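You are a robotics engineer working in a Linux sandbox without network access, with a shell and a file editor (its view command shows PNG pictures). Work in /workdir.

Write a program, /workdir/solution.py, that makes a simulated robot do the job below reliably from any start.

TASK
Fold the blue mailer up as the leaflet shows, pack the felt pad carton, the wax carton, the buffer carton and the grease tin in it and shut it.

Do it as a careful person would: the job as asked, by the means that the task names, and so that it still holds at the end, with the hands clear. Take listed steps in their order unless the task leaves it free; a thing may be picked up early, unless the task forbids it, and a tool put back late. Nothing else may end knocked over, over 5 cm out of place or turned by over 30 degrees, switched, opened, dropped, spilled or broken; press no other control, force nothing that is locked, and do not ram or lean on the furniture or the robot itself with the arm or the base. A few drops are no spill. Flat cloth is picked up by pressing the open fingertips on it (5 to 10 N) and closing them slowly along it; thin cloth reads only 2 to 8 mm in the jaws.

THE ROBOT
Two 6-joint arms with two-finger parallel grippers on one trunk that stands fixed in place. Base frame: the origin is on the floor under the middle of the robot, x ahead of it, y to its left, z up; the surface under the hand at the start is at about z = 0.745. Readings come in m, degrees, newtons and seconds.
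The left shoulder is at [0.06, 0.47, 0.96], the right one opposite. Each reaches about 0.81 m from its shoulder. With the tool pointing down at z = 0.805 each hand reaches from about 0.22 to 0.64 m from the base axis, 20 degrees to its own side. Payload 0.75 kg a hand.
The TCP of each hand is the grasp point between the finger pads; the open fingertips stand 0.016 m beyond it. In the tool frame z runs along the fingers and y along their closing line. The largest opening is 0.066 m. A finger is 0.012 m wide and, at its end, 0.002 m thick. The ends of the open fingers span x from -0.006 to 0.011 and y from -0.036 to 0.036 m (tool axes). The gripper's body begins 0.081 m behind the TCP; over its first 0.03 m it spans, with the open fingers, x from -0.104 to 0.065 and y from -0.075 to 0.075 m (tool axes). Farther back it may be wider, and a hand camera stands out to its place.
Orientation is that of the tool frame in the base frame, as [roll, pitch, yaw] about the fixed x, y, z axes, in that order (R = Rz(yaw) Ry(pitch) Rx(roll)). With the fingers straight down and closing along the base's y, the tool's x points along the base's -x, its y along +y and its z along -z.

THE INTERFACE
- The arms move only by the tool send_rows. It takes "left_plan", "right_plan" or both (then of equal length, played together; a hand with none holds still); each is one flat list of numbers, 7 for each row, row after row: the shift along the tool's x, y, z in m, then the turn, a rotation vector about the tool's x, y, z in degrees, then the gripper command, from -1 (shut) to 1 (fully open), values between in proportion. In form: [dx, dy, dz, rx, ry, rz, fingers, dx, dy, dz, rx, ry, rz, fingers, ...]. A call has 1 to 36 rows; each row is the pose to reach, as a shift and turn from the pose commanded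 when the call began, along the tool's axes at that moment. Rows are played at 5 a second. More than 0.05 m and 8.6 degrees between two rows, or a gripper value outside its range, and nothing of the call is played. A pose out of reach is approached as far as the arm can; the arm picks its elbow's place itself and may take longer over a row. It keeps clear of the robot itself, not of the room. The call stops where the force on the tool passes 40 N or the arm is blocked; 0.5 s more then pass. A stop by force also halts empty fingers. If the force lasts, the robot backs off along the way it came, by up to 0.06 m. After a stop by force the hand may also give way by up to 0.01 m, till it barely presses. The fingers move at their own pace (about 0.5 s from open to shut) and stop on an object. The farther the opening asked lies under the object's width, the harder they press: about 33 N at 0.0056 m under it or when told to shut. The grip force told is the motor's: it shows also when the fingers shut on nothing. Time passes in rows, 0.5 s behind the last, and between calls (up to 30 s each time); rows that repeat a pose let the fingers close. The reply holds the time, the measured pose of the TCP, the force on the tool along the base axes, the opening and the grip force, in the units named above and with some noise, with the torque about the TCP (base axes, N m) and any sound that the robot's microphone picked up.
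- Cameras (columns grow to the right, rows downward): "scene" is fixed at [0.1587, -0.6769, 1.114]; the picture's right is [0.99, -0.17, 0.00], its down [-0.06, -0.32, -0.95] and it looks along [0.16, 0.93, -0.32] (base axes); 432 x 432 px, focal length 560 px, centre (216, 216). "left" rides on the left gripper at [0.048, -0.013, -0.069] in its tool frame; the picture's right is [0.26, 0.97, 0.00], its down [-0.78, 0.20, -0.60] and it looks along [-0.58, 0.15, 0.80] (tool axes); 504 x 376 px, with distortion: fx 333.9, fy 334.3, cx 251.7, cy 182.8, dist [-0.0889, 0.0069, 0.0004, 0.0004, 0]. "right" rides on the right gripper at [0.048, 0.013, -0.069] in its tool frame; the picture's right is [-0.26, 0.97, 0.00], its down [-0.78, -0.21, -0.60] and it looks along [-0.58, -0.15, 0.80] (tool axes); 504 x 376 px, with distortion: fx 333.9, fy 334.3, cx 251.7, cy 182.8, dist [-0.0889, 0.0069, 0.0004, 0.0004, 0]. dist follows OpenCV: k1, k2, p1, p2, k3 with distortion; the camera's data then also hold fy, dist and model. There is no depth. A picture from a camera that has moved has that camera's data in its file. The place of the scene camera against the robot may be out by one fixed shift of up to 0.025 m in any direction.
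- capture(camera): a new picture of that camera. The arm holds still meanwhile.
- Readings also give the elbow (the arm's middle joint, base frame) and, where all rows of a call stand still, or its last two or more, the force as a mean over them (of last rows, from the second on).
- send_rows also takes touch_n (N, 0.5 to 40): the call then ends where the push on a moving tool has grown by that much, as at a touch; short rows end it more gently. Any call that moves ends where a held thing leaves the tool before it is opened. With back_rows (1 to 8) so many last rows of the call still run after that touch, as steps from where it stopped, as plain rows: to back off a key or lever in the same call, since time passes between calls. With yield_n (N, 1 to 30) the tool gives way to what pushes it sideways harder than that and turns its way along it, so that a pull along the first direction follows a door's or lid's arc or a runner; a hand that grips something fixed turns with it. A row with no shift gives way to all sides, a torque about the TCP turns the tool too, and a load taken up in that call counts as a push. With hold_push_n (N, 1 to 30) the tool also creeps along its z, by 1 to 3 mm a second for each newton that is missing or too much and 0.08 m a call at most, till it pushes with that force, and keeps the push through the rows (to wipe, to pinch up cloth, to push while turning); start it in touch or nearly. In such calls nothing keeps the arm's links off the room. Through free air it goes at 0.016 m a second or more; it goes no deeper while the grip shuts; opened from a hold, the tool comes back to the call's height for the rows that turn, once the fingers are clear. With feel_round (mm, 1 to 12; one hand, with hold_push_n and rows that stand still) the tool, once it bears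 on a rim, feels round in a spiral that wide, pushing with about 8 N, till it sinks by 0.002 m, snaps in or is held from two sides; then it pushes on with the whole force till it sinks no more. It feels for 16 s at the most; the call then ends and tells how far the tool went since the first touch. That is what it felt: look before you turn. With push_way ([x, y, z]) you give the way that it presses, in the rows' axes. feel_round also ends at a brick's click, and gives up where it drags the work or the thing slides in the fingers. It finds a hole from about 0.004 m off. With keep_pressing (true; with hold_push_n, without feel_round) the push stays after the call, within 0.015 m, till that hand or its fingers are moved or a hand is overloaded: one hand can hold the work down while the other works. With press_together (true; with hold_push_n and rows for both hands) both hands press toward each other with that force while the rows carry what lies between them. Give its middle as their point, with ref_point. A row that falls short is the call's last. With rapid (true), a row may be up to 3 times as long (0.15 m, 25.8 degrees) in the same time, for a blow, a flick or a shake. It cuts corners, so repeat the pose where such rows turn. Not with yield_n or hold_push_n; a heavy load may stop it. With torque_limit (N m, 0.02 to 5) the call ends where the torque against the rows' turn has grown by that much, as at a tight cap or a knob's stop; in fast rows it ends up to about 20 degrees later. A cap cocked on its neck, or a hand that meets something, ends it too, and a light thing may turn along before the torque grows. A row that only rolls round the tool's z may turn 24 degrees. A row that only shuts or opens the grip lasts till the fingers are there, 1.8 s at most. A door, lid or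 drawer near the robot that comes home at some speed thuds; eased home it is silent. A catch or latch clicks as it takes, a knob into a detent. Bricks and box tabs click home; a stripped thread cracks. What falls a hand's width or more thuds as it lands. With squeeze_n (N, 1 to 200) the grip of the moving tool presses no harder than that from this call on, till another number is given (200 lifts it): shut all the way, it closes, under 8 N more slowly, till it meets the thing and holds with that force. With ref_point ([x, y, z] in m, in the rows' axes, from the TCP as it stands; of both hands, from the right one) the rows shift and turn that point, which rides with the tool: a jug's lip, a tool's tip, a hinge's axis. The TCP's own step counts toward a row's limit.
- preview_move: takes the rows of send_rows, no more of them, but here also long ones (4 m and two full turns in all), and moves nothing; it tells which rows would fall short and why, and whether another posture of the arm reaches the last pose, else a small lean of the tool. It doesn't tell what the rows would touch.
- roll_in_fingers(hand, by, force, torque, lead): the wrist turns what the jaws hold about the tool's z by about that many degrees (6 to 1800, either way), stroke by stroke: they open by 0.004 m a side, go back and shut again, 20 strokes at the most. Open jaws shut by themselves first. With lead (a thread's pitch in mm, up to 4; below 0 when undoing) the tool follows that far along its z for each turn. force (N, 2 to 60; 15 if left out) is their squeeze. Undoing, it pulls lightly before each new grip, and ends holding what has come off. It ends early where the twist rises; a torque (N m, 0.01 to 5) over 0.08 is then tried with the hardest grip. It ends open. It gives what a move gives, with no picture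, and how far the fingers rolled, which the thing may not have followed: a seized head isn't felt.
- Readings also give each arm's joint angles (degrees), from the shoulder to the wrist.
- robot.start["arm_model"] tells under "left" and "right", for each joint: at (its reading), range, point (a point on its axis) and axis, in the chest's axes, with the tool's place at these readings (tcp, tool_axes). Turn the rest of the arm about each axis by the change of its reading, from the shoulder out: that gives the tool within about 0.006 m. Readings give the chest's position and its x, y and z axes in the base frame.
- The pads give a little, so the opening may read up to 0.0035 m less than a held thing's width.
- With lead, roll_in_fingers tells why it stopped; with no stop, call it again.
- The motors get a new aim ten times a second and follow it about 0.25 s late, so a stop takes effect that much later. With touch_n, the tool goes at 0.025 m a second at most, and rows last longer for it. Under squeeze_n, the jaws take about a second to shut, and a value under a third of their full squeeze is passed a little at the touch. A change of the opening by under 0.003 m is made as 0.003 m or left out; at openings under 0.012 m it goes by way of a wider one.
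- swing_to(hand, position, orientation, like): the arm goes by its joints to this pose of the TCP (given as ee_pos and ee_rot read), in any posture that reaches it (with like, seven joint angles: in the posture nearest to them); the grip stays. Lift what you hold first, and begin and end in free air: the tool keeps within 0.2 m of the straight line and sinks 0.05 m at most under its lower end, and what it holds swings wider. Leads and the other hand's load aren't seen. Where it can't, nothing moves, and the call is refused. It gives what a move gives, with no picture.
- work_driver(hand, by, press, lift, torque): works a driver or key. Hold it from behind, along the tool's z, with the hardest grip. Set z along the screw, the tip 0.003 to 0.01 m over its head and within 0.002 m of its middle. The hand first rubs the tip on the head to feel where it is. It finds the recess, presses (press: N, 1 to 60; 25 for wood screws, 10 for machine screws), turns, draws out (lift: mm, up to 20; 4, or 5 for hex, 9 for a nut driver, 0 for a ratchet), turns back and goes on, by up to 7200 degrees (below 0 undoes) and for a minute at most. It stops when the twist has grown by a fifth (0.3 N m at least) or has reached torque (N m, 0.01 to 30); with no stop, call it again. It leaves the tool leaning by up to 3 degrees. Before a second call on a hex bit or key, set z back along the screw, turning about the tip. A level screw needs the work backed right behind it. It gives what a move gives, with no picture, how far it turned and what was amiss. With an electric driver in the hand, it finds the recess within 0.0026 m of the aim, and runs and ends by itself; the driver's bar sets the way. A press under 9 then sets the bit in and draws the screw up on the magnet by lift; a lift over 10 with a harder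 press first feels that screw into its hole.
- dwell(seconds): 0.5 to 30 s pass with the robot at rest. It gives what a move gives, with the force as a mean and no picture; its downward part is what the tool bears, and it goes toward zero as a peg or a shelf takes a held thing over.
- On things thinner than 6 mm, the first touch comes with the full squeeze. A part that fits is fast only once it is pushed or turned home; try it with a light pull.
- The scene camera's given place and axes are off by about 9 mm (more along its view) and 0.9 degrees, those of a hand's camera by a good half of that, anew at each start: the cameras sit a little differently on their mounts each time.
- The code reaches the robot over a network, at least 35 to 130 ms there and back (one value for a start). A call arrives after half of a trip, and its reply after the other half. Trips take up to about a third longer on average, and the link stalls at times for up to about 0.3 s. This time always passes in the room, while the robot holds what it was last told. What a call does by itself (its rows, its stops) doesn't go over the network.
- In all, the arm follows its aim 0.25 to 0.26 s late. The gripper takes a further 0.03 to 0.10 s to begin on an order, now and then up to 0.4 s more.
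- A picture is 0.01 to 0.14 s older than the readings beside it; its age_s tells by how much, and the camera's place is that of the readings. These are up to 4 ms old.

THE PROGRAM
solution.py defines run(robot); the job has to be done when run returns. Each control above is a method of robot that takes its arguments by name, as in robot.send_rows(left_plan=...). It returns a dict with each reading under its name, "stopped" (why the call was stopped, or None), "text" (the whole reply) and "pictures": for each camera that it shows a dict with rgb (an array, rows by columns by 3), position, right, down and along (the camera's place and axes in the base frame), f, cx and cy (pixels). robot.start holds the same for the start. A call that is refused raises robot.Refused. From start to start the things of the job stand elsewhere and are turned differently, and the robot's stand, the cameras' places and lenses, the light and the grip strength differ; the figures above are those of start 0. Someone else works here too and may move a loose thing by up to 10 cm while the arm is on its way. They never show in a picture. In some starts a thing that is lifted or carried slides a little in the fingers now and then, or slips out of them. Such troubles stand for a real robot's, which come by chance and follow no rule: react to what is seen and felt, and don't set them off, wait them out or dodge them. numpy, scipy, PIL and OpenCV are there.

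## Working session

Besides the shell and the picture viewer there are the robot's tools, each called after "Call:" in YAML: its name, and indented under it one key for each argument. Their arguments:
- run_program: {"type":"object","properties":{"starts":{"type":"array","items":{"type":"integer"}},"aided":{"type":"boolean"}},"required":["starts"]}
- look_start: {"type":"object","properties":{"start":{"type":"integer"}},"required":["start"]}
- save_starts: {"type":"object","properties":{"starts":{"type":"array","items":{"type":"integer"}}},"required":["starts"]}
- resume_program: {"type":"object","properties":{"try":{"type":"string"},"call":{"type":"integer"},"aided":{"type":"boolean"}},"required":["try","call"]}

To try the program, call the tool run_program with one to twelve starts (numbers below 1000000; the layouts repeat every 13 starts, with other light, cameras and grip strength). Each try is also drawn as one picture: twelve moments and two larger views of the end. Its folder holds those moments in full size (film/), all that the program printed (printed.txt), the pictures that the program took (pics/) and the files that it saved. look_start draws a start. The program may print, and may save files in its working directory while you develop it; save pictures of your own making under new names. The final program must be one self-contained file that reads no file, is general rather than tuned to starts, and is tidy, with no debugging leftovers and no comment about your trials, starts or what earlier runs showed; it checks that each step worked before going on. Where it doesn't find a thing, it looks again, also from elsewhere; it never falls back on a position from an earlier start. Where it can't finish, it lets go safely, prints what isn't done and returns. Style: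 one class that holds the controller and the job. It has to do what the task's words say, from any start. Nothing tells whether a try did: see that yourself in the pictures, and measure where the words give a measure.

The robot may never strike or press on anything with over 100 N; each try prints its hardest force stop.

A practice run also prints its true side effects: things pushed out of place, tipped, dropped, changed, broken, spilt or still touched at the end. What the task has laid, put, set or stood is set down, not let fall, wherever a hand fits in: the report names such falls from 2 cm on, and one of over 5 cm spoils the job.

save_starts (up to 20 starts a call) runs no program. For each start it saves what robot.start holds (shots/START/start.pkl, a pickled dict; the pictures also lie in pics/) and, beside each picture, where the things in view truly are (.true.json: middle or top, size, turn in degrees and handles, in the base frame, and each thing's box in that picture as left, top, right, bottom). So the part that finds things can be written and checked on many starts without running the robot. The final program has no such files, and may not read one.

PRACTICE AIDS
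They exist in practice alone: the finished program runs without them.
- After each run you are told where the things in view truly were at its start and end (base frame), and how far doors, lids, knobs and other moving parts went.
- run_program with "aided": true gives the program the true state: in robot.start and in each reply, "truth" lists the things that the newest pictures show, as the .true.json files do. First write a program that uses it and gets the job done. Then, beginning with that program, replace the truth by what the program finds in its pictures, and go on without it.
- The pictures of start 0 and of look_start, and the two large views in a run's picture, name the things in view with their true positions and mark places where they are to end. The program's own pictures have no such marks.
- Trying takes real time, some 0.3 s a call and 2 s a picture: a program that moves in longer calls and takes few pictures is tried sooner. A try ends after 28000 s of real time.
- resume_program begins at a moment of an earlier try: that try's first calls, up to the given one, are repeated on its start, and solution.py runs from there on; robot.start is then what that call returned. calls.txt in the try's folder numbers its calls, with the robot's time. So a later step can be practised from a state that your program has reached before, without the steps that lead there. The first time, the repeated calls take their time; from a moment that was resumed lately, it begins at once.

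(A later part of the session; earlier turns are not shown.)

View /workdir/runs/101_start6/film.png

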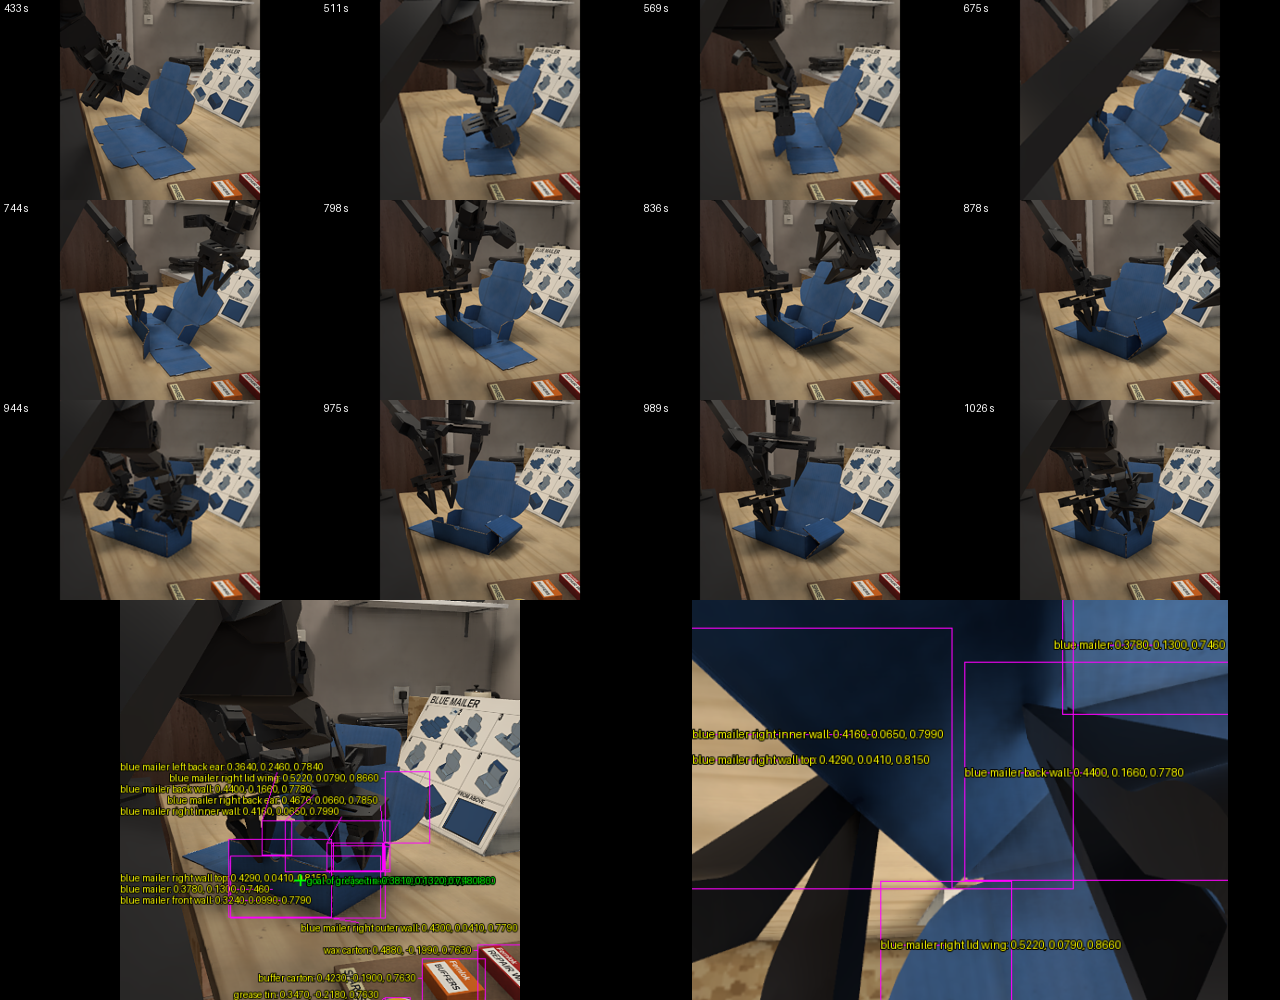

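```bash
cd /workdir; cat s/50_job.py
```

```text
    # ---- holding and folding ----

    def approach(self, hand, target):
        """Takes a hand to where it begins to take hold, and makes sure that the mailer has not been moved."""
        self.travel(hand, target)
        place, angles = self.place, self.angles
        self.observe([self.sample_mailer(self.view(camera)) for camera in ("scene", self.other(hand))])
        moved = np.abs(self.place - place) > [8, 8, 4]
        if moved.any():
            raise RuntimeError("the mailer has been moved")
        self.place, self.angles = place, angles

    def pinch(self, hand, least, most, squeeze=200):
        """Shuts the fingers on something of such a thickness."""
        self.grip(hand, 0, 3 if squeeze > 30 else 6, squeeze)
        self.show(hand, 'pinch')
        if not least <= self.last[f"{hand}_width"] * 1000 <= most:
            raise RuntimeError(f"the {hand} hand did not get hold")

    def pin_base(self, hand, wall):
        """Presses the base on the table near its middle, clear of a wall that is to come up."""
        spots = [(u, SIDE[hand] * v, CARD) for u in (-12, 0, 12) for v in (-20, 5, 30, 55)]
        turns = self.leaning(-65 * SIDE[hand], 35, (25, 61))
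        points, turns = np.repeat(spots, len(turns), 0), np.tile(turns, (len(spots), 1, 1))
        stages = [self.stage(points + [0, 0, up], turns, push=DOWN, back=back) for up, back in ((30, 50), (8, 0))]
        stages += [self.stage(points, turns, push=DOWN, angles={wall: angle}) for angle in (65, 100)]
        stages[-1]["cost"] += (((points - [0, -20 * SIDE[hand], CARD]) / [8, 20, 1]) ** 2).sum(1)
        way = self.choose(hand, stages, rigid=True)
        self.approach(hand, way[0])
        self.follow(hand, way[1:2], pace=20)
        self.follow(hand, [(*way[2][:3], 21 * DOWN)], pace=5, rest=2)
        self.show(hand, 'pinned')

    def clamp(self, hand, press=16):
        """Grips the front wall from above and presses it down, which holds the mailer and keeps that wall upright."""
        turns = self.forking(0, [0], range(-50, 51, 10))
        turns = turns[SIDE[hand] * turns[:, 1, 2] < -0.3]
        points = np.repeat([[-63, SIDE[hand] * v, 48] for v in (30, 40)], len(turns), 0)
        turns = np.tile(turns, (2, 1, 1))
        way = self.choose(hand, [self.stage(points - [out, 0, 0], turns, opening, back=back, touch=["front wall"])
                                 for out, opening, back in ((6, OPEN, 60), (6, OPEN, 0), (0, 36, 0))])
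        self.approach(hand, way[0])
        self.follow(hand, way[1:])
        self.pinch(hand, 0.5, 5)
        self.nudge(hand, force=(0, 0, -press), rest=2)
        self.angles["front wall"] = 90

    def drag(self, hand, place):
        """Slides the mailer, which the hand holds, to another place."""
        position, axes = self.pose_of(hand, self.joints[hand])
        point, press, targets = self.to_mailer(position), self.force[hand], []
        for share in np.linspace(0, 1, 6)[1:]:
            between = self.place + share * (np.array(place) - self.place)
            targets.append((self.to_base(point, between), self.about(2, between[2] - self.place[2]) @ axes,
                            self.opening[hand], np.zeros(3)))
        self.nudge(hand, force=(0, 0, 0), rest=0)
        self.follow(hand, targets, pace=15, rest=2)
        self.place = np.array(place, float)
        self.nudge(hand, force=press, rest=2)

    def release(self, hand, back=60, up=40):
        """Lifts a hand off and draws it back along its fingers, as far as the arm can."""
        position, axes = self.pose_of(hand, self.joints[hand])
        for share in (1, 0.7, 0.4, 0.1):
            ends = (position + [0, 0, 8], position + [0, 0, up] - share * back * axes[:, 2])
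            rows = self.rows_along(hand, [(end, axes, self.opening[hand], np.zeros(3)) for end in ends], 25)
            if rows:
                self.play(hand, rows, 0)
                return

    def slide(self, hand, place, goal, spots, height, press, touch=()):
        """Presses both open fingertips on a flat thing, at one of the spots, and drags it from its place to a goal (x, y).

        The fingertips creep on it, so they move briskly, and a little farther than the thing is to go.
        """
        pairs = [((u, v, height), turn) for u, v, toward in spots for turn in self.forking(toward, [0], range(-40, 41, 10))]
        points, turns = (np.array(part) for part in zip(*pairs))
        shift = np.r_[goal - place[:2], 0] @ self.about(2, place[2])
        pull = DOWN + 0.4 * shift / np.linalg.norm(shift)
        stops = ((0, 45, 0), (0, 8, 0), (0, 0, DOWN), (0.1, 0, pull), (1.1, 0, pull), (1.1, 0, pull), (1.1, 4, 0), (1.1, 45, 0))
        way = self.choose(hand, [self.stage(points + share * shift + [0, 0, up], turns, 58, 0, DOWN, np.full(3, press) * push,
                                            None if share else touch, place=place) for share, up, push in stops], rigid=True)
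        self.travel(hand, way[0])
        self.follow(hand, way[1:2], pace=20)
        self.follow(hand, way[2:3], pace=5)
        self.follow(hand, way[3:], pace=36, rest=0)

    def nudging_spot(self, by):
        """Where a fingertip starts in order to turn the blank that way round, its heading, and the blank's pivot."""
        if by > 0:
            return np.array([72, 212, 0]), 180, np.array([40, -80, 0])
        if self.angles["back wall"] < 10:
            return np.array([200, 163, 0]), -90, np.array([-70, 0, 0])
        return np.array([-72, 212, 0]), 0, np.array([15, -60, 0])

    def turned_place(self, by):
        pivot = self.nudging_spot(by)[2]
        return np.r_[self.to_base(pivot - self.about(2, by) @ pivot)[:2], self.place[2] + by]

    def turn_blank(self, by):
        """Turns the blank by sliding a fingertip along the table against its edge."""
        start, heading, pivot = self.nudging_spot(by)
        points = [start + [0, 0, z] for z in (40, 6, -2)]
        points += [self.about(2, angle) @ (start - pivot) + pivot for angle in np.linspace(0, by + 2.5 * np.sign(by), 4)[1:]]
        way = self.choose("left", [self.stage(point, self.leaning(heading + 180, 90, (10, 41)), push=DOWN, facing=0,
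                                              force=1.5 * DOWN * (point[2] < 1))
                                   for point in points + [points[-1] + [0, 0, 40]]], rigid=True)
        self.touch_table("left", way, DOWN)
        self.follow("left", way[3:], pace=10, rest=0)
        self.place = self.turned_place(by)

    def touch_table(self, hand, way, finger):
        """Comes down onto the table along a way, and tells by how much the fingertip stays above where it should."""
        self.travel(hand, way[0])
        self.follow(hand, way[1:2])
        self.settle(hand)
        self.follow(hand, way[2:3], pace=4, rest=2)
        axes = way[2][1]
        return self.fingertip(hand, np.sign(axes[:, 1] @ self.about(2, self.place[2]) @ finger))[2]

    def pry_ear(self, hand, end, push):
        """Presses a fingertip against the edge of a flat ear and lifts it by friction, so that a finger fits under."""
        sign, u = SIDE[hand], 90 if end == "back" else -90
        outward, turns = np.array([0, sign, 0.0]), self.forking(-90 * sign, [7], range(-20, 21, 10))

        def stages(floor):
            stops = [(162.5, 40, 0, 0), (162.5, 6, 0, 0), (162.5, -2, 0, -2), (157, floor, push, -1)]
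            stops += [(100 + 57 * np.cos(angle), floor + 57 * np.sin(angle), push, 2) for angle in np.radians(range(7, 36, 7))]
            return [self.stage(np.array([u, sign * v, z]), turns, OPEN, outward, force=[0, 0, up] - inward * outward)
                    for v, z, inward, up in stops + [(168, 42, 0, 0), (168, 70, 0, 0)]]

        floor = self.touch_table(hand, self.choose(hand, stages(0), rigid=True), outward)
        way = self.choose(hand, stages(floor), onward=True, rigid=True)
        self.follow(hand, way[3:4], pace=3, rest=2)
        self.show(hand, 'floor %.1f' % floor)
        self.follow(hand, way[4:-2], rest=0)
        self.show(hand, 'pried')
        self.follow(hand, way[-2:], rest=0)

    def astride(self, name, slants):
        """The tool turns, on the flat blank, that have a panel between the fingers and point at its hinge aslant."""
        fingers = self.about(2, np.array(slants)) @ -np.array([*PANELS[name][2], 0])
        return np.array([np.c_[np.cross([0, 0, up], along), [0, 0, up], along] for along in fingers for up in (1, -1)])

    def fold_wall(self, hand, end, far=156):
        """Pinches a raised ear at its root, and swings the wall by it far past square, so that it stays upright."""
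        sign, ahead = SIDE[hand], 1 if end == "back" else -1
        wall, ear, start = f"{end} wall", f"{hand} {end} ear", self.angles[f"{end} wall"]
        slants = -sign * ahead * np.array([10, 20, 30, 40])

        def held(angle, opening=0, back=0, force=(0, 0, 0)):
            angles = {wall: angle, ear: np.interp(angle, [0, 70, 110, 156], [51, 12, -4, -36])}
            turn, shift = self.fold({**self.angles, **angles})[ear]
            return self.stage(turn @ [ahead * 111, sign * 105, CARD / 2] + shift, turn @ self.astride(ear, slants), opening,
                              back=back, force=force, angles=angles, touch=[wall, ear, "lid", f"{hand} wing"])

        stages = []
        for v, up, share in ((185, 40, 0), (170, 4, 0), (145, 4, 0), (118, 6, 1)):
            point, push = self.underside(wall, ahead * 102, sign * v, {})
            turn = self.fold({**self.angles, ear: np.interp(start, [0, 70], [40, 12])})[ear][0]
            stages.append(self.stage(point + push * (up - min(0.7 * start, 25)), turn @ self.astride(ear, share * slants),
                                     OPEN, -push, touch=[wall, ear] if stages else ()))
        stages.append(held(start, 14))
        for angle in (*np.linspace(start, 100, 7)[1:], *np.linspace(100, far, 5)[1:]):
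            push = self.underside(wall, 0, 0, {wall: angle})[1]
            stages.append(held(angle, force=push * min(1 + angle / 30, 4) + DOWN * np.interp(angle, [60, 100, 156], [0, 8, 11])))
        stages += [held(angle, force=5 * DOWN) for angle in (130, 110, 88)] + [held(88, 36, back) for back in (0, 45, 90)]
        way = self.choose(hand, stages, rigid=True)
        self.travel(hand, way[0])
        self.follow(hand, way[1:2])
        self.settle(hand)
        self.follow(hand, way[2:5], pace=10, rest=2)
        self.pinch(hand, 0.5, 9)
        self.follow(hand, way[5:11], rest=0)
        self.show(hand, 'at 100')
        self.angles[wall] = 100
        self.let_go()
        self.park(self.other(hand), 400)
        self.follow(hand, way[11:15], rest=2)
        self.show(hand, 'at end')
        self.follow(hand, way[15:18], rest=0)
        self.grip(hand, 36)
        self.follow(hand, way[18:], pace=20, rest=0)
        self.angles.update({wall: 80, ear: 0})

    def fold_ear(self, hand, side, end):
        """Sweeps an ear in, far past square, so that it stays near square when it springs back."""
        name, sign = f"{side} {end} ear", SIDE[side]
        spot = (93.5 if end == "back" else -93.5, sign * 143)
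        start = self.angles[name]
        turns = self.leaning(-90 * sign, 100, (15, 61))
        point, push = self.underside(name, *spot, {name: min(start, 0) - 25})
        stages = [self.stage(point, turns, push=push, back=back, facing=-0.3) for back in (45, 0)]
        for angle in np.linspace(start, 155, 11):
            point, push = self.underside(name, *spot, {name: angle})
            stages.append(self.stage(point, turns, push=push, force=push * max(angle, 0) / 50, touch=[name],
                                     angles={name: angle}, facing=np.interp(angle, [0, 120], [0, 0.35])))
        way = self.choose(hand, stages)
        self.travel(hand, way[0])
        self.follow(hand, way[1:])
        self.follow(hand, [(*stop[:3], np.zeros(3)) for stop in way[::-1]], pace=20, rest=0)
        self.angles[name] = 80

    def push_panel(self, hand, name, spot, start, end, turns, force=0.0, at=None):
        """Pushes a panel with the shut fingers from one angle to another, and comes back the same way."""
        stages = []
        for angle in np.linspace(start, end, int(abs(end - start) / 15) + 2):
            point, push = self.underside(at or name, *spot, {name: angle})
            if not stages:
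                stages.append(self.stage(point, turns, push=push, back=40, facing=0))
            stages.append(self.stage(point, turns, push=push, force=push * force * (angle - start) / (end - start),
                                     touch=[at or name], angles={name: max(angle, self.angles[name])}, facing=0.1))
        way = self.choose(hand, stages)
        self.travel(hand, way[0])
        self.follow(hand, way[1:])
        self.follow(hand, [(*stop[:3], np.zeros(3)) for stop in way[::-1]], pace=20, rest=0)

    def chain(self, side, outer, top=0, inner=0):
        return {f"{side} outer wall": outer, f"{side} wall top": top, f"{side} inner wall": inner}

    def lift_side(self, side):
        """The holding hand raises the mailer to let a finger under one side, which is then bent up as a whole."""
        hand, sign, name = side, SIDE[side], f"{side} inner wall"
        inward, turns = np.array([0, -sign, 0.0]), self.forking(-90 * sign, [30, 37], range(-30, 31, 10))
        stages = [self.stage([-30, sign * v, 14], turns, OPEN, -inward) for v in (262, 226)]
        for lift, reach in ((12, 224), (22, 222), (34, 220), (46, 218), (58, 216), (70, 215), (82, 215)):
            angles = self.chain(side, lift)
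            point, push = self.underside(name, -30, sign * reach, angles)
            stages.append(self.stage(point - push * max(48 - lift, 0) / 4, turns, OPEN, -inward, None, 2 * push,
                                     list(angles), angles))
        way = self.choose(hand, stages)
        self.travel(hand, way[0])
        holder = self.other(hand)
        far = 105 if self.angles[f"{holder} outer wall"] > 80 else 238
        by = sign * np.degrees(34 / (far + 238))
        self.nudge(holder, force=(0, 0, 0), rest=0)
        self.rock(holder, by, 0, (0, -sign * far, 0))
        self.follow(hand, way[1:3])
        self.rock(holder, -by, 0, (0, -sign * far, 0))
        self.nudge(holder, force=(0, 0, -16))
        self.follow(hand, way[3:])
        self.follow(hand, [(*way[-3][:3], np.zeros(3))], pace=20, rest=0)
        self.nudge(hand, -70 * inward, pace=20, rest=0)
        self.angles.update(self.chain(side, 40))

    def crease_side(self, side):
        """Pushes a side over close to its wall top, and draws it down outward so that this crease is set hard."""
        hand, sign, name = side, SIDE[side], f"{side} inner wall"
        inward, toward = np.array([0, -sign, 0.0]), -90 * sign
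        touch = [*self.chain(side, 0), f"{side} front ear", f"{side} back ear"]
        turns = self.forking(toward, [30, 37, 45], range(-30, 31, 10), range(-20, 21, 10))
        stages = []
        for outer, top, reach, opening, force in (
                (14, 0, 255, 0, (0, 0)), (18, 0, 228, 0, (0, 0)), (30, 0, 224, 0, (0, 1)), (44, 0, 220, 0, (1, 1)),
                (58, 0, 210, 10, (1, 0)), (70, 0, 198, 24, (2, 0)), (80, 0, 191, 36, (2, 0)), (90, 0, 190, 36, (4, 0)),
                (91, 15, 190, 36, (10, -3)), (91, 35, 190, 36, (10, -7)), (91, 58, 190, 36, (6, -10)),
                (78, 76, 190, 36, (1, -12)), (62, 94, 190, 36, (2, -12)), (48, 108, 190, 36, (3, -12)),
                (34, 120, 190, 36, (3, -12)), (40, 70, 190, 36, (0, 0)), (30, 40, 200, 36, (0, 0))):
            angles = self.chain(side, outer, top)
            point, push = self.underside(name, -20, sign * reach, angles)
            stages.append(self.stage(point, turns if len(stages) < 5 else self.forking(toward, [37, 45], range(-30, 31, 10)),
                                     opening, inward, push if len(stages) > 3 else None, force[0] * inward + [0, 0, force[1]],
                                     touch, angles if len(stages) > 3 else self.chain(side, 60), facing=-1))
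        way = self.choose(hand, stages)
        self.travel(hand, way[0])
        self.follow(hand, way[1:8])
        self.nudge(self.other(hand), force=-6 * inward + [0, 0, -20], rest=0)
        self.follow(hand, way[8:11], pace=4)
        self.nudge(self.other(hand), force=-2 * inward + [0, 0, -14], rest=0)
        self.follow(hand, way[11:15], pace=5)
        self.follow(hand, way[15:])
        self.angles.update(self.chain(side, 42, 58))

    def roll_side(self, side):
        """One finger stands the outer wall up while the other rolls the inner wall down; both end pinching them."""
        hand, sign = side, SIDE[side]
        inward, toward, sways = np.array([0, -sign, 0.0]), -90 * sign, range(-30, 31, 10)
        touch = [*self.chain(side, 0), f"{side} front ear", f"{side} back ear"]
        stages = []
        for v, height, tilt, opening, outer, top, inner, push in (
                (210, 45, 55, 66, 42, 58, 0, 0), (175, 34, 55, 66, 52, 62, 0, 1), (140, 24, 55, 66, 68, 70, 0, 2),
                (118, 24, 55, 66, 78, 80, 0, 3), (105.5, 24, 52, 66, 90, 78, 0, 6), (105.5, 20, 40, 62, 90, 88, 15, 4),
                (105.5, 16, 30, 58, 90, 88, 25, 3), (105.5, 15, 20, 50, 90, 88, 38, 2), (105.5, 15, 10, 40, 90, 88, 50, 1),
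                (105.5, 15, 2, 32, 90, 88, 60, 0), (105.5, 15, -4, 26, 90, 88, 66, 0)):
            stages.append(self.stage(np.array([0, sign * v, height]), self.forking(toward, [tilt], sways), opening, -inward,
                                     None, push * inward - [0, 0, 3 * (inner > 0)], touch if stages else (),
                                     self.chain(side, outer, top, inner)))
        way = self.choose(hand, stages)
        self.travel(hand, way[0])
        self.follow(hand, way[1:], pace=8)
        self.grip(hand, 0, 3)

    def click_side(self, side):
        """Rolls the pinch outward, which lifts the tabs over the base; then rocks it lightly till they click home."""
        self.play(side, [(self.read_joints(side), 0, 4 * DOWN)])
        for squeeze, rocks in ((200, [(6, 4)]), (14, [(4, 3), (-7, 6), (-5, 8), (-4, 8), (6, 3)]),
                               (9, [(5, 3), (-5, 6), (-5, 8), (5, 3)])):
            self.grip(side, 0, 4, squeeze)
            for by, press in rocks:
                if self.clicked:
                    return
                self.rock(side, -SIDE[side] * by, press)
                self.show(side, 'sq%d rock%d' % (squeeze, by))

    def rock(self, hand, by, press, pivot=None):
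        """Rolls the hand about the mailer's u axis, round a pivot or round its own fingertips."""
        position, axes = self.pose_of(hand, self.joints[hand])
        heading = self.about(2, self.place[2])
        turn = heading @ self.about(0, by) @ heading.T
        pivot = position + axes @ [2, 0, 16] if pivot is None else self.to_base(pivot)
        self.follow(hand, [(pivot + turn @ (position - pivot), turn @ axes, 0, np.array([0, 0, -press]))], rest=2)

    def clamp_ear(self, hand):
        """Grips a back ear and presses it down, which holds the mailer and keeps the back wall upright."""
        name, sign = f"{hand} back ear", SIDE[hand]
        turns = self.forking(-90 * sign, [0, 10, 20], range(-50, 51, 10), [-10, 0, 10])
        start, end = (self.underside(name, 100, sign * 146, angles)[0] for angles in ({}, {"back wall": 91}))
        way = self.choose(hand, [self.stage(start, turns, 36, back=back, touch=[name, f"{hand} front ear"]) for back in (50, 0)])
        self.travel(hand, way[0])
        self.follow(hand, way[1:])
        self.pinch(hand, 0.5, 8)
        self.nudge(hand, end - start, force=(-3, 0, -8), pace=4, rest=2)

    def beside(self, hand, twists=(0,)):
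        """The tool turns that come at the standing lid from a hand's own side, closing across it."""
        return self.forking(0, [0], [-SIDE[hand] * sway for sway in range(50, 91, 10)], twists)

    def clamp_side(self, hand, press=16):
        """Grips a locked side wall and presses it down, clear of where the flap and the wings are to come."""
        turns = self.forking(-90 * SIDE[hand], [0], range(-50, 51, 10))
        turns = turns[turns[:, 0, 2] > 0.3]
        way = self.choose(hand, [self.stage(np.array([-22, SIDE[hand] * 100.4, 46]), turns, 40, back=back,
                                            touch=self.chain(hand, 0), angles={"flap": 70}) for back in (60, 0)])
        self.approach(hand, way[0])
        self.follow(hand, way[1:])
        self.pinch(hand, 5, 14)
        self.nudge(hand, force=(0, 0, -press), rest=2)

    def bend(self, hand, name, spot, slants, end, lean=0, force=0):
        """Creases a panel of the lid: it lies between the fingers, whose tips pinch its hinge, and turns with them."""
        flat, start, lid, stages = self.astride(name, slants), self.angles[name], self.angles["lid"], []
        for share, opening, back in ((0, OPEN, 85), (0, OPEN, 0), *((share, 0, 0) for share in np.linspace(0, 1, 7)),
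                                     (1, 24, 0), (0.8, 40, 40), (0.7, 40, 85)):
            angles = {name: start + share * (end - start), "lid": lid + share * (lean - lid)}
            turn, shift = self.fold({**self.angles, **angles})[name]
            stages.append(self.stage(turn @ [*spot, CARD / 2] + shift, turn @ flat, opening, back=back, angles=angles,
                                     force=(force * (share > 0) * (opening == 0), 0, 0), touch=[name, "lid"]))
        way = self.choose(hand, stages, rigid=True)
        self.travel(hand, way[0])
        self.follow(hand, way[1:2])
        self.grip(hand, 0, 3)
        self.follow(hand, way[3:9])
        self.grip(hand, 24)
        self.follow(hand, way[10:], pace=20)
        self.angles[name] = 0.55 * end

    def flatten(self, hand, name, spot, turns, force):
        """One finger sweeps a panel of the lid round while the other goes behind the lid; then both pinch it flat."""
        front = np.array([-1.0, 0, 0])
        point, push = self.underside(name, *spot, {name: 10})
        stages = [self.stage(point, turns, 10, front, back=back) for back in (50, 0)]
        for angle, opening, share in ((40, 25, 0), (60, 40, 0.5), (80, 52, 1), (100, 52, 1), (118, 46, 1), (135, 38, 0.5),
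                                      (150, 29, 0), (162, 20, 0)):
            point, push = self.underside(name, *spot, {name: angle})
            stages.append(self.stage(point, turns, opening, front, None, push * force * share, [name, "lid"], {name: angle}))
        way = self.choose(hand, stages)
        self.travel(hand, way[0])
        self.follow(hand, way[1:])
        self.grip(hand, 0, 3)
        self.show(hand, 'flat')
        self.follow(hand, [(*stop[:3], np.zeros(3)) for stop in way[:2:-1]], pace=20, rest=0)
        self.release(hand, 60, 10)
        self.angles[name] = 95

    def fold_flap(self, hand):
        sign = SIDE[hand]
        self.bend(hand, "flap", (245, sign * 25), [sign * slant for slant in (10, 20, 30, 40, 50)], 90, -5, 3)
        self.flatten(hand, "flap", (287, sign * 15), self.forking(0, [0], [-sign * sway for sway in range(0, 61, 10)]), 6)

    def fold_wing(self, hand):
        name, sign = f"{hand} wing", SIDE[hand]
        self.bend(hand, name, (183, sign * 90.5), [-sign * slant for slant in (0, 10, 20, 30)], 70)
        self.flatten(hand, name, (195, sign * 132), self.beside(hand, (-10, 0, 10)), 4)

    def press_ridge(self, hand, press=16):
        """Holds the mailer by the outer edge of a side wall, which leaves the lid free to shut."""
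        turns = self.forking(0, [0], [-SIDE[hand] * sway for sway in (30, 40)])
        point = np.array([0, SIDE[hand] * 104.5, 68.5])
        way = self.choose(hand, [self.stage(point + [0, 0, up], turns, OPEN, back=back, touch=self.chain(hand, 0))
                                 for up, back in ((10, 50), (8, 0), (0, 0))])
        self.approach(hand, way[0])
        self.follow(hand, way[1:2], rest=1)
        self.settle(hand)
        self.follow(hand, [(*way[2][:3], np.array([0, 0, -press]))], pace=5, rest=2)

    def shut_lid(self, hand):
        """The fingers pinch lid and flap toward each other and swing them down; then the lid is pressed home."""
        stages, far, start = [], np.array([1.0, 0, 0]), self.angles["lid"]
        steps = [(start - 8, start - 38, OPEN, 0), (start, start - 38, OPEN, 0), (start, start - 36, 22, 0)]
        steps += [(lid, lid - 34, 22, 1.5) for lid in np.linspace(start, 70, 6)[1:]]
        for lid, tilt, opening, force in steps + [(71, 15, 32, 3), (72, 0, OPEN, 4), (81, 0, OPEN, 6), (90, 0, OPEN, 9)]:
            point, push = self.underside("lid", 215, SIDE[hand] * 10, {"lid": lid})
            turns = self.forking(0, [tilt], [-SIDE[hand] * sway for sway in range(0, 61, 10)])
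            if not stages:
                stages.append(self.stage(point, turns, opening, far, back=60))
            stages.append(self.stage(point, turns, opening, far, None, force * push, ["lid", "flap"],
                                     {"lid": max(lid, start), "flap": 95 if opening > 40 else 110}))
        way = self.choose(hand, stages)
        self.travel(hand, way[0])
        self.follow(hand, way[1:4], pace=8, rest=3)
        self.follow(hand, way[4:], pace=8)
        for press in (14, 20):
            self.nudge(hand, force=(0, 0, -press), rest=2)
            self.show(hand, 'home')

    def carry(self, name):
        """Takes one of the goods by its top, lightly, and sets it down on its spot in the mailer."""
        hand, (length, width, _), place = "right", GOODS[name], self.things[name]
        flips = range(0, 360, 30 if length == width else 180)
        held = self.forking(90, [0], range(-40, 41, 10))
        taken, held = np.vstack([self.about(2, flip) @ held for flip in flips]), np.tile(held, (len(flips), 1, 1))
        low, slot = self.footing(place) + 7, np.array([*SLOTS[name], CARD + 7])
        stages = [self.stage(np.array([0, 0, z]), taken, opening, back=back, touch=[name], place=place)
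                  for z, opening, back in ((low + 20, width + 18, 30), (low, width + 18, 0), (105, width, 0))]
        stages += [self.stage(slot + [0, 0, up], held, opening, touch=[name])
                   for up, opening in ((95, width), (25, width), (0, width), (0, width + 8), (30, width + 8), (95, width + 8))]
        way = self.choose(hand, stages, rigid=True)
        self.travel(hand, way[0])
        self.settle(hand)
        self.follow(hand, way[1:2], rest=2)
        self.pinch(hand, width - 5, width + 3, 7)
        del self.obstacles[name]
        self.carried, shut = name, [(*stop[:2], 0, *stop[3:]) for stop in way]
        self.follow(hand, shut[2:3], pace=20, rest=0)
        self.travel(hand, shut[3])
        self.follow(hand, shut[4:5])
        self.settle(hand)
        self.follow(hand, [(*shut[5][:3], DOWN)], pace=6, rest=2)
        self.show(hand, 'down')
        self.carried = None
        self.grip(hand, width + 8)
        self.follow(hand, way[7:], rest=0)
```

```bash
cd /workdir; cat s/00_head.py s/10_init.py s/30_motion.py s/40_plan.py
```

```text
"""Folds a roll-end mailer, packs four goods in it and shuts it.

Lengths are in mm, angles in degrees, forces in N. The mailer's frame has u toward the lid, v to the left
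and z up from the table. A panel's angle is 0 when it lies flat in its parent's plane and 90 when folded.
"""
import re

import cv2
import numpy as np
from scipy.sparse.csgraph import dijkstra
from scipy.spatial import cKDTree
from scipy.spatial.distance import cdist
from scipy.spatial.transform import Rotation

HANDS = ("left", "right")
SIDE = {"left": 1, "right": -1}
TABLE = 745.0
CARD = 3.0
OPEN = 66.0
DOWN = np.array([0, 0, -1.0])

# The arms: shoulder places, joint ranges, and how the joints give under weight, friction and load.
SHOULDER = {"left": np.array([60.0, 470, 960]), "right": np.array([60.0, -470, 960])}
JOINT_RANGE = np.array([[-175, -104, 16, -175, -103, -175], [175, 70, 178, 175, 126, 175]])
STIFFNESS = np.radians([92, 265, 227, 37, 37, 15]) * 1000
FRICTION = np.array([0.22, 0.53, 0.43, 0.2, 0.15, 0.2])
SAG = np.array([0, 0.145, 0.13, 0.75, 0.6, 0]) / 1000
PLATFORM = (178, 846)

# The gripper behind its fingers, as boxes in the tool frame: lowest and highest corner.
HAND_BOXES = np.array([[[-33, -75, -111], [33, 75, -81]], [[-112, -22, -140], [-33, 22, -96]],
                       [[30, -30, -105], [65, 30, -64]], [[-35, -35, -235], [35, 35, -111]]], "f")

# The blank. Each panel: parent, a point of its hinge, its direction away from the hinge, its outline.
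EAR = [(63, 100), (124.5, 100), (122.4, 132.2), (108.7, 157.3), (67, 157.3), (63, 155.3)]
PANELS = {
    "base": (None, (0, 0), (0, 0), [(-61.5, -103.4), (61.5, -103.4), (61.5, 103.4), (-61.5, 103.4)]),
    "front wall": ("base", (-61.5, 0), (-1, 0), [(-61.5, 100), (-126.4, 100), (-126.4, -100), (-61.5, -100)]),
    "back wall": ("base", (61.5, 0), (1, 0), [(61.5, -100), (126.3, -100), (126.3, 100), (61.5, 100)]),
    "lid": ("back wall", (126.3, 0), (1, 0), [(126.3, -92), (246.3, -92), (246.3, 92), (126.3, 92)]),
    "flap": ("lid", (246.3, 0), (1, 0), [(246.3, 87), (285.3, 87), (295.2, 83.7), (302.4, 75.4), (304.5, 65),
             (304.5, -65), (302.4, -75.4), (295.2, -83.7), (285.3, -87), (246.3, -87)])}
for side, sign in SIDE.items():
    for name, parent, hinge, outline in (
            ("front ear", "front wall", 100, [(-u, v) for u, v in EAR]),
            ("back ear", "back wall", 100, EAR),
            ("wing", "lid", 92, [(129.2, 92), (239.5, 92), (219.9, 147.7), (180.1, 147.8), (157.6, 133.3),
                                 (142, 119.1), (133.3, 105.7)]),
            ("outer wall", "base", 103.4, [(-63, 103.4), (63, 103.4), (63, 168.3), (-63, 168.3)]),
            ("wall top", f"{side} outer wall", 168.3, [(-59, 168.3), (59, 168.3), (59, 175), (-59, 175)]),
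            ("inner wall", f"{side} wall top", 175, [(-59, 175), (59, 175), (55.9, 238.6), (-55.9, 238.6)])):
        PANELS[f"{side} {name}"] = (parent, (0, sign * hinge), (0, sign), [(u, sign * v) for u, v in outline])

# Two strips that cover the seams of the flat blank, so that it counts as one sheet.
STRIPS = [[(-55, -238), (55, -238), (55, 238), (-55, 238)], [(-116, -86), (285, -86), (285, 86), (-116, 86)]]

# The goods in packing order: length, width, and hue as a direction from the table's colour.
GOODS = {"felt pad carton": (70, 42, 194), "wax carton": (85, 26, 8), "buffer carton": (55, 40, -52),
         "grease tin": (41, 41, -88)}
SLOTS = dict(zip(GOODS, [(4, -44), (4, 2), (25, 46), (-27, 46)]))
GOODS_HEIGHT = 18.0
BOARD = (280, 150, 9.0)
TABLE_TINT = np.array([1.13, 1, 0.76])

PACKING_PLACE = (400, 70, 30)
SHUTTING_PLACE = (410, 70, -20)


class MailerPacker:
    def __init__(self, robot):
        self.robot = robot
        self.last = robot.start
        self.random = np.random.default_rng(0)
        self.offset = {hand: np.zeros(6) for hand in HANDS}
        self.mount = {camera: np.zeros(6) for camera in (*HANDS, "scene")}
        self.balance = {}
        self.bias = {hand: np.zeros(6) for hand in HANDS}
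        self.slack = {hand: np.zeros(6) for hand in HANDS}
        self.force = {hand: np.zeros(3) for hand in HANDS}
        self.opening = {hand: OPEN for hand in HANDS}
        self.sent = {hand: self.read_pose(hand) for hand in HANDS}
        self.joints = {hand: self.read_joints(hand) for hand in HANDS}
        self.place = np.zeros(3)
        self.angles = dict.fromkeys(PANELS, 0.0)
        self.obstacles = {}
        self.carried = None
        self.clicked = False
        self.holder = self.hold = self.home = self.spots = None
        self.table_end = np.inf
        self.things = {}
        self.eye = {hand: self.view(hand, robot.start["pictures"][hand])["pose"] for hand in HANDS}
        self.outlines = {name: np.array(panel[3], float) for name, panel in PANELS.items()}
        self.panel_points = {name: self.fill(panel[3]) for name, panel in PANELS.items()}
        self.hand_points = self.hand_surface()
        leans = [(x, y) for x in range(-80, 81, 10) for y in range(-80, 81, 10) if np.hypot(x, y) <= 81]
        self.turns = np.array([self.lean(np.degrees(np.arctan2(y, x)), np.hypot(x, y), 0)
                               @ self.about(2, np.degrees(np.arctan2(y, x)) + spin)
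                               for x, y in leans for spin in range(0, 360, 15)])

    # ---- moving the arms ----

    @staticmethod
    def other(hand):
        return HANDS[hand == "left"]

    def read_pose(self, hand):
        return (np.array(self.last[f"{hand}_ee_pos"]) * 1000,
                Rotation.from_euler("xyz", self.last[f"{hand}_ee_rot"], degrees=True).as_matrix())

    def read_joints(self, hand):
        """The joint readings, taken from the tool's pose, which is told more finely."""
        position, axes = self.read_pose(hand)
        near = np.delete(self.last[f"{hand}_joint angles"], 2) - self.offset[hand]
        return self.joints_for(hand, position, axes, near) + self.offset[hand]

    def fingertip(self, hand, finger=0):
        """Where the end of a finger (-1, 1), or the middle between both, now is in the mailer's frame."""
        position, axes = self.pose_of(hand, self.read_joints(hand))
        return self.to_mailer(position + axes @ [2, finger * self.last[f"{hand}_width"] * 500, 16])

    def aim(self, hand, joints, force):
        """The pose to command so that the soft joints come to these readings while the tool pushes so."""
        position, axes, origins, frames = self.links(hand, joints)
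        sign = -SIDE[hand]
        pivots = [frame[:, k] * s for frame, k, s in zip(frames, (2, 1, 1, 0, 1, 0), (sign, 1, 1, sign, 1, sign))]
        masses = ((0.79, origins[1] + frames[1] @ [20, 0, 230]), (0.32, origins[2] + frames[2] @ [105, 0, 0]),
                  (0.41, origins[2] + frames[2] @ [250, 0, 0]), (0.115, origins[3] + frames[4] @ [46, 0, 10]),
                  (0.6, position + axes @ [-25, 0, -95]))
        weight = [sum(np.cross(centre - origins[j], [0, 0, -9.81 * mass]) @ pivots[j]
                      for mass, centre in masses[max(j - 1, 0):]) for j in range(6)]
        load = (np.cross(pivots, position - np.array(origins)) @ force) / STIFFNESS
        return self.links(hand, joints - SAG * weight + FRICTION * self.slack[hand] + load + self.bias[hand])[:2]

    def play(self, hand, rows, rest=1, **how):
        """Sends rows of joint readings, opening and force to one arm; a stop on the way raises RuntimeError."""
        rows = rows + rows[-1:] * rest
        while rows:
            origin, frame = previous = self.sent[hand]
            plan, batch, turned = [], [], np.zeros(3)
            while rows and len(plan) < 36 and np.linalg.norm(turned) < 85:
                joints, opening, force = rows[0]
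                self.slack[hand] = np.clip(self.slack[hand] + (joints - self.joints[hand]) / 0.15, -1, 1)
                self.joints[hand], self.opening[hand], self.force[hand] = rows[0]
                position, axes = self.aim(hand, joints, force)
                turn = Rotation.from_matrix(previous[1].T @ axes).as_rotvec(degrees=True)
                length = max(np.linalg.norm(position - previous[0]) / 48, np.linalg.norm(turn) / 7.6)
                share = 1 / max(1, length / (3 if how.get("rapid") else 1))
                previous = (previous[0] + share * (position - previous[0]),
                            previous[1] @ Rotation.from_rotvec(share * turn, degrees=True).as_matrix())
                turned = Rotation.from_matrix(frame.T @ previous[1]).as_rotvec(degrees=True)
                plan.append([*(frame.T @ (previous[0] - origin) / 1000), *turned, opening / 33 - 1])
                batch.append(rows[0])
                rows = rows[int(share == 1):]
            self.last = self.robot.send_rows(**{f"{hand}_plan": np.ravel(plan).tolist()}, **how)
            self.sent[hand] = previous
            self.clicked |= "click" in self.last["text"]
            stopped = self.last["stopped"] or ("out of reach" if "out of reach" in self.last["text"] else None)
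            if stopped:
                aims = {each: (self.joints[each], self.opening[each], self.force[each]) for each in HANDS}
                for each in HANDS:
                    self.anchor(each)
                if "left the tool" not in stopped or self.carried:
                    raise RuntimeError(f"the {hand} arm was stopped: {stopped}")
                self.play(self.other(hand), [aims[self.other(hand)]], 0)
                rows = batch[int(re.search(r"row (\d+)", stopped)[1]) - 1:] + rows

    def anchor(self, hand):
        """Commands a hand to stay where it is, without a push: after a stop its command is not known."""
        self.swing(hand, self.read_joints(hand))

    def swing(self, hand, joints):
        """Takes an arm by its joints to these readings."""
        self.joints[hand], self.force[hand], self.slack[hand] = joints, np.zeros(3), np.zeros(6)
        position, axes = self.sent[hand] = self.aim(hand, self.joints[hand], self.force[hand])
        self.last = self.robot.swing_to(
            hand=hand, position=(position / 1000).tolist(), like=np.insert(self.joints[hand], 2, 0).tolist(),
            orientation=Rotation.from_matrix(axes).as_euler("xyz", degrees=True).tolist())

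    def grip(self, hand, opening, rest=2, squeeze=200):
        """Moves the fingers only."""
        self.play(hand, [(self.joints[hand], opening, self.force[hand])], rest, squeeze_n=squeeze)

    def rows_along(self, hand, targets, pace, degrees=6):
        """The rows that take the TCP along straight lines through (position, axes, opening, force); None if it cannot go so."""
        rows, joints = [], self.joints[hand]
        start = (*self.pose_of(hand, self.joints[hand]), self.opening[hand], self.force[hand])
        for target in targets:
            turn = Rotation.from_matrix(start[1].T @ target[1]).as_rotvec()
            count = 1 + int(max(np.linalg.norm(target[0] - start[0]) / pace, np.degrees(np.linalg.norm(turn)) / degrees))
            for share in np.arange(1, count + 1) / count:
                position, _, opening, force = (a + share * (b - a) for a, b in zip(start[:4], target))
                axes = start[1] @ Rotation.from_rotvec(share * turn).as_matrix()
                joints = self.joints_for(hand, position, axes, joints)
                rows.append((joints, opening, force))
            start = target
        joints = np.array([self.joints[hand]] + [row[0] for row in rows])
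        inside = (joints[1:] > JOINT_RANGE[0] - 2) & (joints[1:] < JOINT_RANGE[1] + 2)
        return rows if inside.all() and np.abs(np.diff(joints, axis=0)).max() < 60 else None

    def follow(self, hand, targets, pace=12, rest=1, rapid=False):
        """Moves the TCP along straight lines, at pace mm a row."""
        rows = self.rows_along(hand, targets, pace, 18 if rapid else 6)
        if not rows:
            raise RuntimeError(f"the {hand} arm cannot follow its way")
        self.play(hand, rows, rest, rapid=rapid)

    def nudge(self, hand, by=(0, 0, 0), opening=None, force=None, **how):
        """Shifts the hand along the mailer's axes, and changes its opening or its push."""
        position, axes = self.pose_of(hand, self.joints[hand])
        turn = self.about(2, self.place[2])
        self.follow(hand, [(position + turn @ by, axes, self.opening[hand] if opening is None else opening,
                            self.force[hand] if force is None else turn @ force)], **how)

    def settle(self, hand):
        """Trims the aim of a hand in free air till it stands where it should."""
        for _ in range(4):
            wanted, found = self.joints[hand], self.read_joints(hand)
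            if np.linalg.norm(self.pose_of(hand, wanted)[0] - self.pose_of(hand, found)[0]) < 0.8:
                break
            error = np.where(np.abs(wanted - found) > 0.06, wanted - found, 0)
            self.bias[hand] += 0.7 * error * (np.abs(self.slack[hand]) > 0.5)
            self.slack[hand] = np.where(error != 0, np.sign(error), self.slack[hand])
            self.play(hand, [(wanted, self.opening[hand], self.force[hand])])

    # ---- planning ----

    def stage(self, point, turns, opening=0.0, finger=0, push=None, force=(0, 0, 0), touch=(), angles=None, back=0,
              facing=0.35, place=None):
        """One stop on a hand's way: the tool poses to choose from that put a fingertip at a point.

        All is in the mailer's frame, or in that of another place. finger is 0 for the middle, or a direction for the finger lying that way.
        With push, the tip's face that looks that way comes to the point. back draws the hand back along its fingers.
        """
        turns = np.reshape(turns, (-1, 3, 3))
        tips, cost = turns @ [2, 0, 16 + back], 0
        if np.any(finger):
            tips = tips + turns[..., 1] * np.sign(turns[..., 1] @ finger)[:, None] * (opening / 2 + 1)
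        if push is not None:
            depth = np.abs(push @ turns[..., :2]) @ [6, 1 if np.any(finger) else opening / 2 + 2]
            tips = tips + depth[:, None] * push
            cost = (np.maximum(facing - turns[..., 2] @ push, 0) / 0.07) ** 2
        heading = self.about(2, (self.place if place is None else place)[2])
        return dict(position=self.to_base(point - tips, place), axes=heading @ turns, opening=opening,
                    force=heading @ force, touch=touch, angles=angles, cost=cost)

    def choose(self, hand, stages, onward=False, rigid=False):
        """The cheapest run of tool poses through the stages: clear of things, off the joints' ends, smooth."""
        before, total, trail = self.joints[hand][None], np.zeros(1), []
        for stage in stages:
            joints = np.vstack([self.joints_for(hand, stage["position"], stage["axes"], wrist) for wrist in (1, -1)])
            margin = np.minimum(joints - JOINT_RANGE[0], JOINT_RANGE[1] - joints).min(1)
            margin = np.minimum(margin, np.abs(joints[:, 4]) - 6)
            kept = np.flatnonzero(margin > 3)
            if not len(kept):
                raise RuntimeError(f"the {hand} arm cannot reach there")
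            joints, margin, kept = joints[kept], margin[kept], kept % len(stage["axes"])
            fingers = body = touched = np.full(len(joints), 99.0)
            if stage["touch"] is not None:
                fingers, body, touched = self.room(hand, joints, stage["opening"],
                                                   self.surroundings(hand, stage["angles"], stage["touch"]))
            cost = sum((np.maximum(wanted - gap, 0) / scale) ** 2 for gap, wanted, scale in (
                (fingers, 8, 3), (body, 20, 5), (touched, 0, 2), (margin, 15, 5), (-np.abs(joints[:, 3]), -110, 30)))
            cost = cost + np.broadcast_to(stage["cost"], len(stage["axes"]))[kept]
            steps = cdist(joints, before, "sqeuclidean") + 1e4 * (joints[:, None, 4] * before[:, 4] < 0)
            steps = total + (steps / 200 + (steps / 1200) ** 3 if trail or onward else np.sqrt(steps) / 100)
            if rigid and trail:
                steps = steps + 1e6 * (kept[:, None] != trail[-1][0])
            total = cost + steps.min(1)
            best = np.argsort(total)[:1500]
            total, before = total[best], joints[best]
            trail.append((kept[best], before, steps.argmin(1)[best], np.minimum(fingers + 5, body)[best]))
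        index, way, gaps = total.argmin(), [], []
        for stage, (kept, joints, parents, gap) in zip(stages[::-1], trail[::-1]):
            way.insert(0, (stage["position"][kept[index]], stage["axes"][kept[index]], stage["opening"], stage["force"],
                           joints[index]))
            gaps.insert(0, gap[index])
            index = parents[index]
        self.note(hand, way, gaps, total.min())
        return way

    def travel(self, hand, target, rest=1):
        """Takes the hand through free air to a pose, round whatever stands in the way."""
        opening, ends = target[2], np.array([self.joints[hand], target[4]])
        clouds = self.surroundings(hand)

        def gap(joints):
            fingers, body, _ = self.room(hand, joints, max(opening, self.opening[hand]), clouds)
            tips, tools = self.pose_of(hand, joints)
            height = tips[:, 2] + 16 * tools[:, 2, 2] - opening / 2 * np.abs(tools[:, 2, 1]) - TABLE
            return np.minimum(np.minimum(fingers, body), height)

        def line(a, b):
            return np.linspace(a, b, int(np.abs((b - a) * [2, 2, 1.5, 1, 1, 0.7]).max() / 4) + 2)

        shares = self.random.uniform(-0.1, 1.1, (300, 1))
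        nodes = ends[0] + shares * (ends[1] - ends[0]) + self.random.normal(size=(300, 6)) * [15, 15, 15, 20, 20, 30]
        tips, tools = self.pose_of(hand, ends)
        backed = [self.joints_for(hand, tips - out * tools[..., 2] + [0, 0, up], tools, ends)
                  for out, up in ((40, 0), (0, 40), (60, 60), (120, 0), (0, 140))]
        nodes = np.vstack([*backed, nodes - [0, 15, 0, 0, 0, 0]])
        nodes = nodes[((nodes > JOINT_RANGE[0] + 5) & (nodes < JOINT_RANGE[1] - 5)).all(1) & (np.abs(nodes[:, 4]) > 15)]
        nodes = np.vstack([ends, nodes[gap(nodes) > 25]])
        lengths = np.linalg.norm((nodes[:, None] - nodes[None]) * [2, 2, 1.5, 1, 1, 0.7], axis=-1) + 5
        lengths += 60 * (nodes[:, None, 4] * nodes[:, 4] < 0)
        allowed, checked = np.minimum(np.r_[gap(ends) - 2, np.full(len(nodes) - 2, 20)], 20), set()
        while True:
            parents = dijkstra(lengths, False, 1, return_predecessors=True)[1]
            route = [0]
            while route[-1] != 1:
                route.append(parents[route[-1]])
            legs = [leg for leg in zip(route, route[1:]) if leg not in checked]
            if not legs or len(checked) > 400:
                break
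            for a, b in legs:
                joints = line(nodes[a], nodes[b])
                steps = np.arange(len(joints))
                short = np.minimum(np.minimum(allowed[a] + steps, allowed[b] + steps[::-1]), 20) - gap(joints)
                lengths[a, b] = lengths[b, a] = lengths[a, b] + 100 * max(short.max(), 0)
                checked.add((a, b))
        rows = []
        for a, b in zip(route, route[1:]):
            for joints in line(nodes[a], nodes[b])[:0:-2][::-1]:
                if abs(joints[4]) > 8 or nodes[a, 4] * nodes[b, 4] > 0:
                    if joints[4] * (rows[-1][0] if rows else self.joints[hand])[4] < 0:
                        self.play(hand, rows, 0)
                        self.swing(hand, joints)
                        rows = []
                    rows.append((joints, opening, np.zeros(3)))
        self.play(hand, rows, rest)

    def leaning(self, toward, spread=90, tilts=(0, 61)):
        """The tool turns whose fingers lean within a range of tilts and near a heading."""
        fingers = self.turns[:, :, 2]
        tilt = np.degrees(np.arccos(np.clip(-fingers[:, 2], -1, 1)))
        aside = (np.degrees(np.arctan2(fingers[:, 1], fingers[:, 0])) - toward + 180) % 360 - 180
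        return self.turns[(tilt >= tilts[0] - 0.1) & (tilt <= tilts[1] + 0.1) & ((np.abs(aside) <= spread) | (tilt < 1))]

    def forking(self, toward, tilts, sways=(0,), twists=(0,)):
        """The tool turns whose closing line runs toward a heading, tilted along it and swayed about it."""
        return np.array([self.about(2, toward + twist) @ self.about(1, -tilt) @ self.about(0, sway) @ self.lean(0, 0, roll)
                         for twist in twists for tilt in tilts for sway in sways for roll in (90, -90)])

    def note(self, *what):
        pass
```

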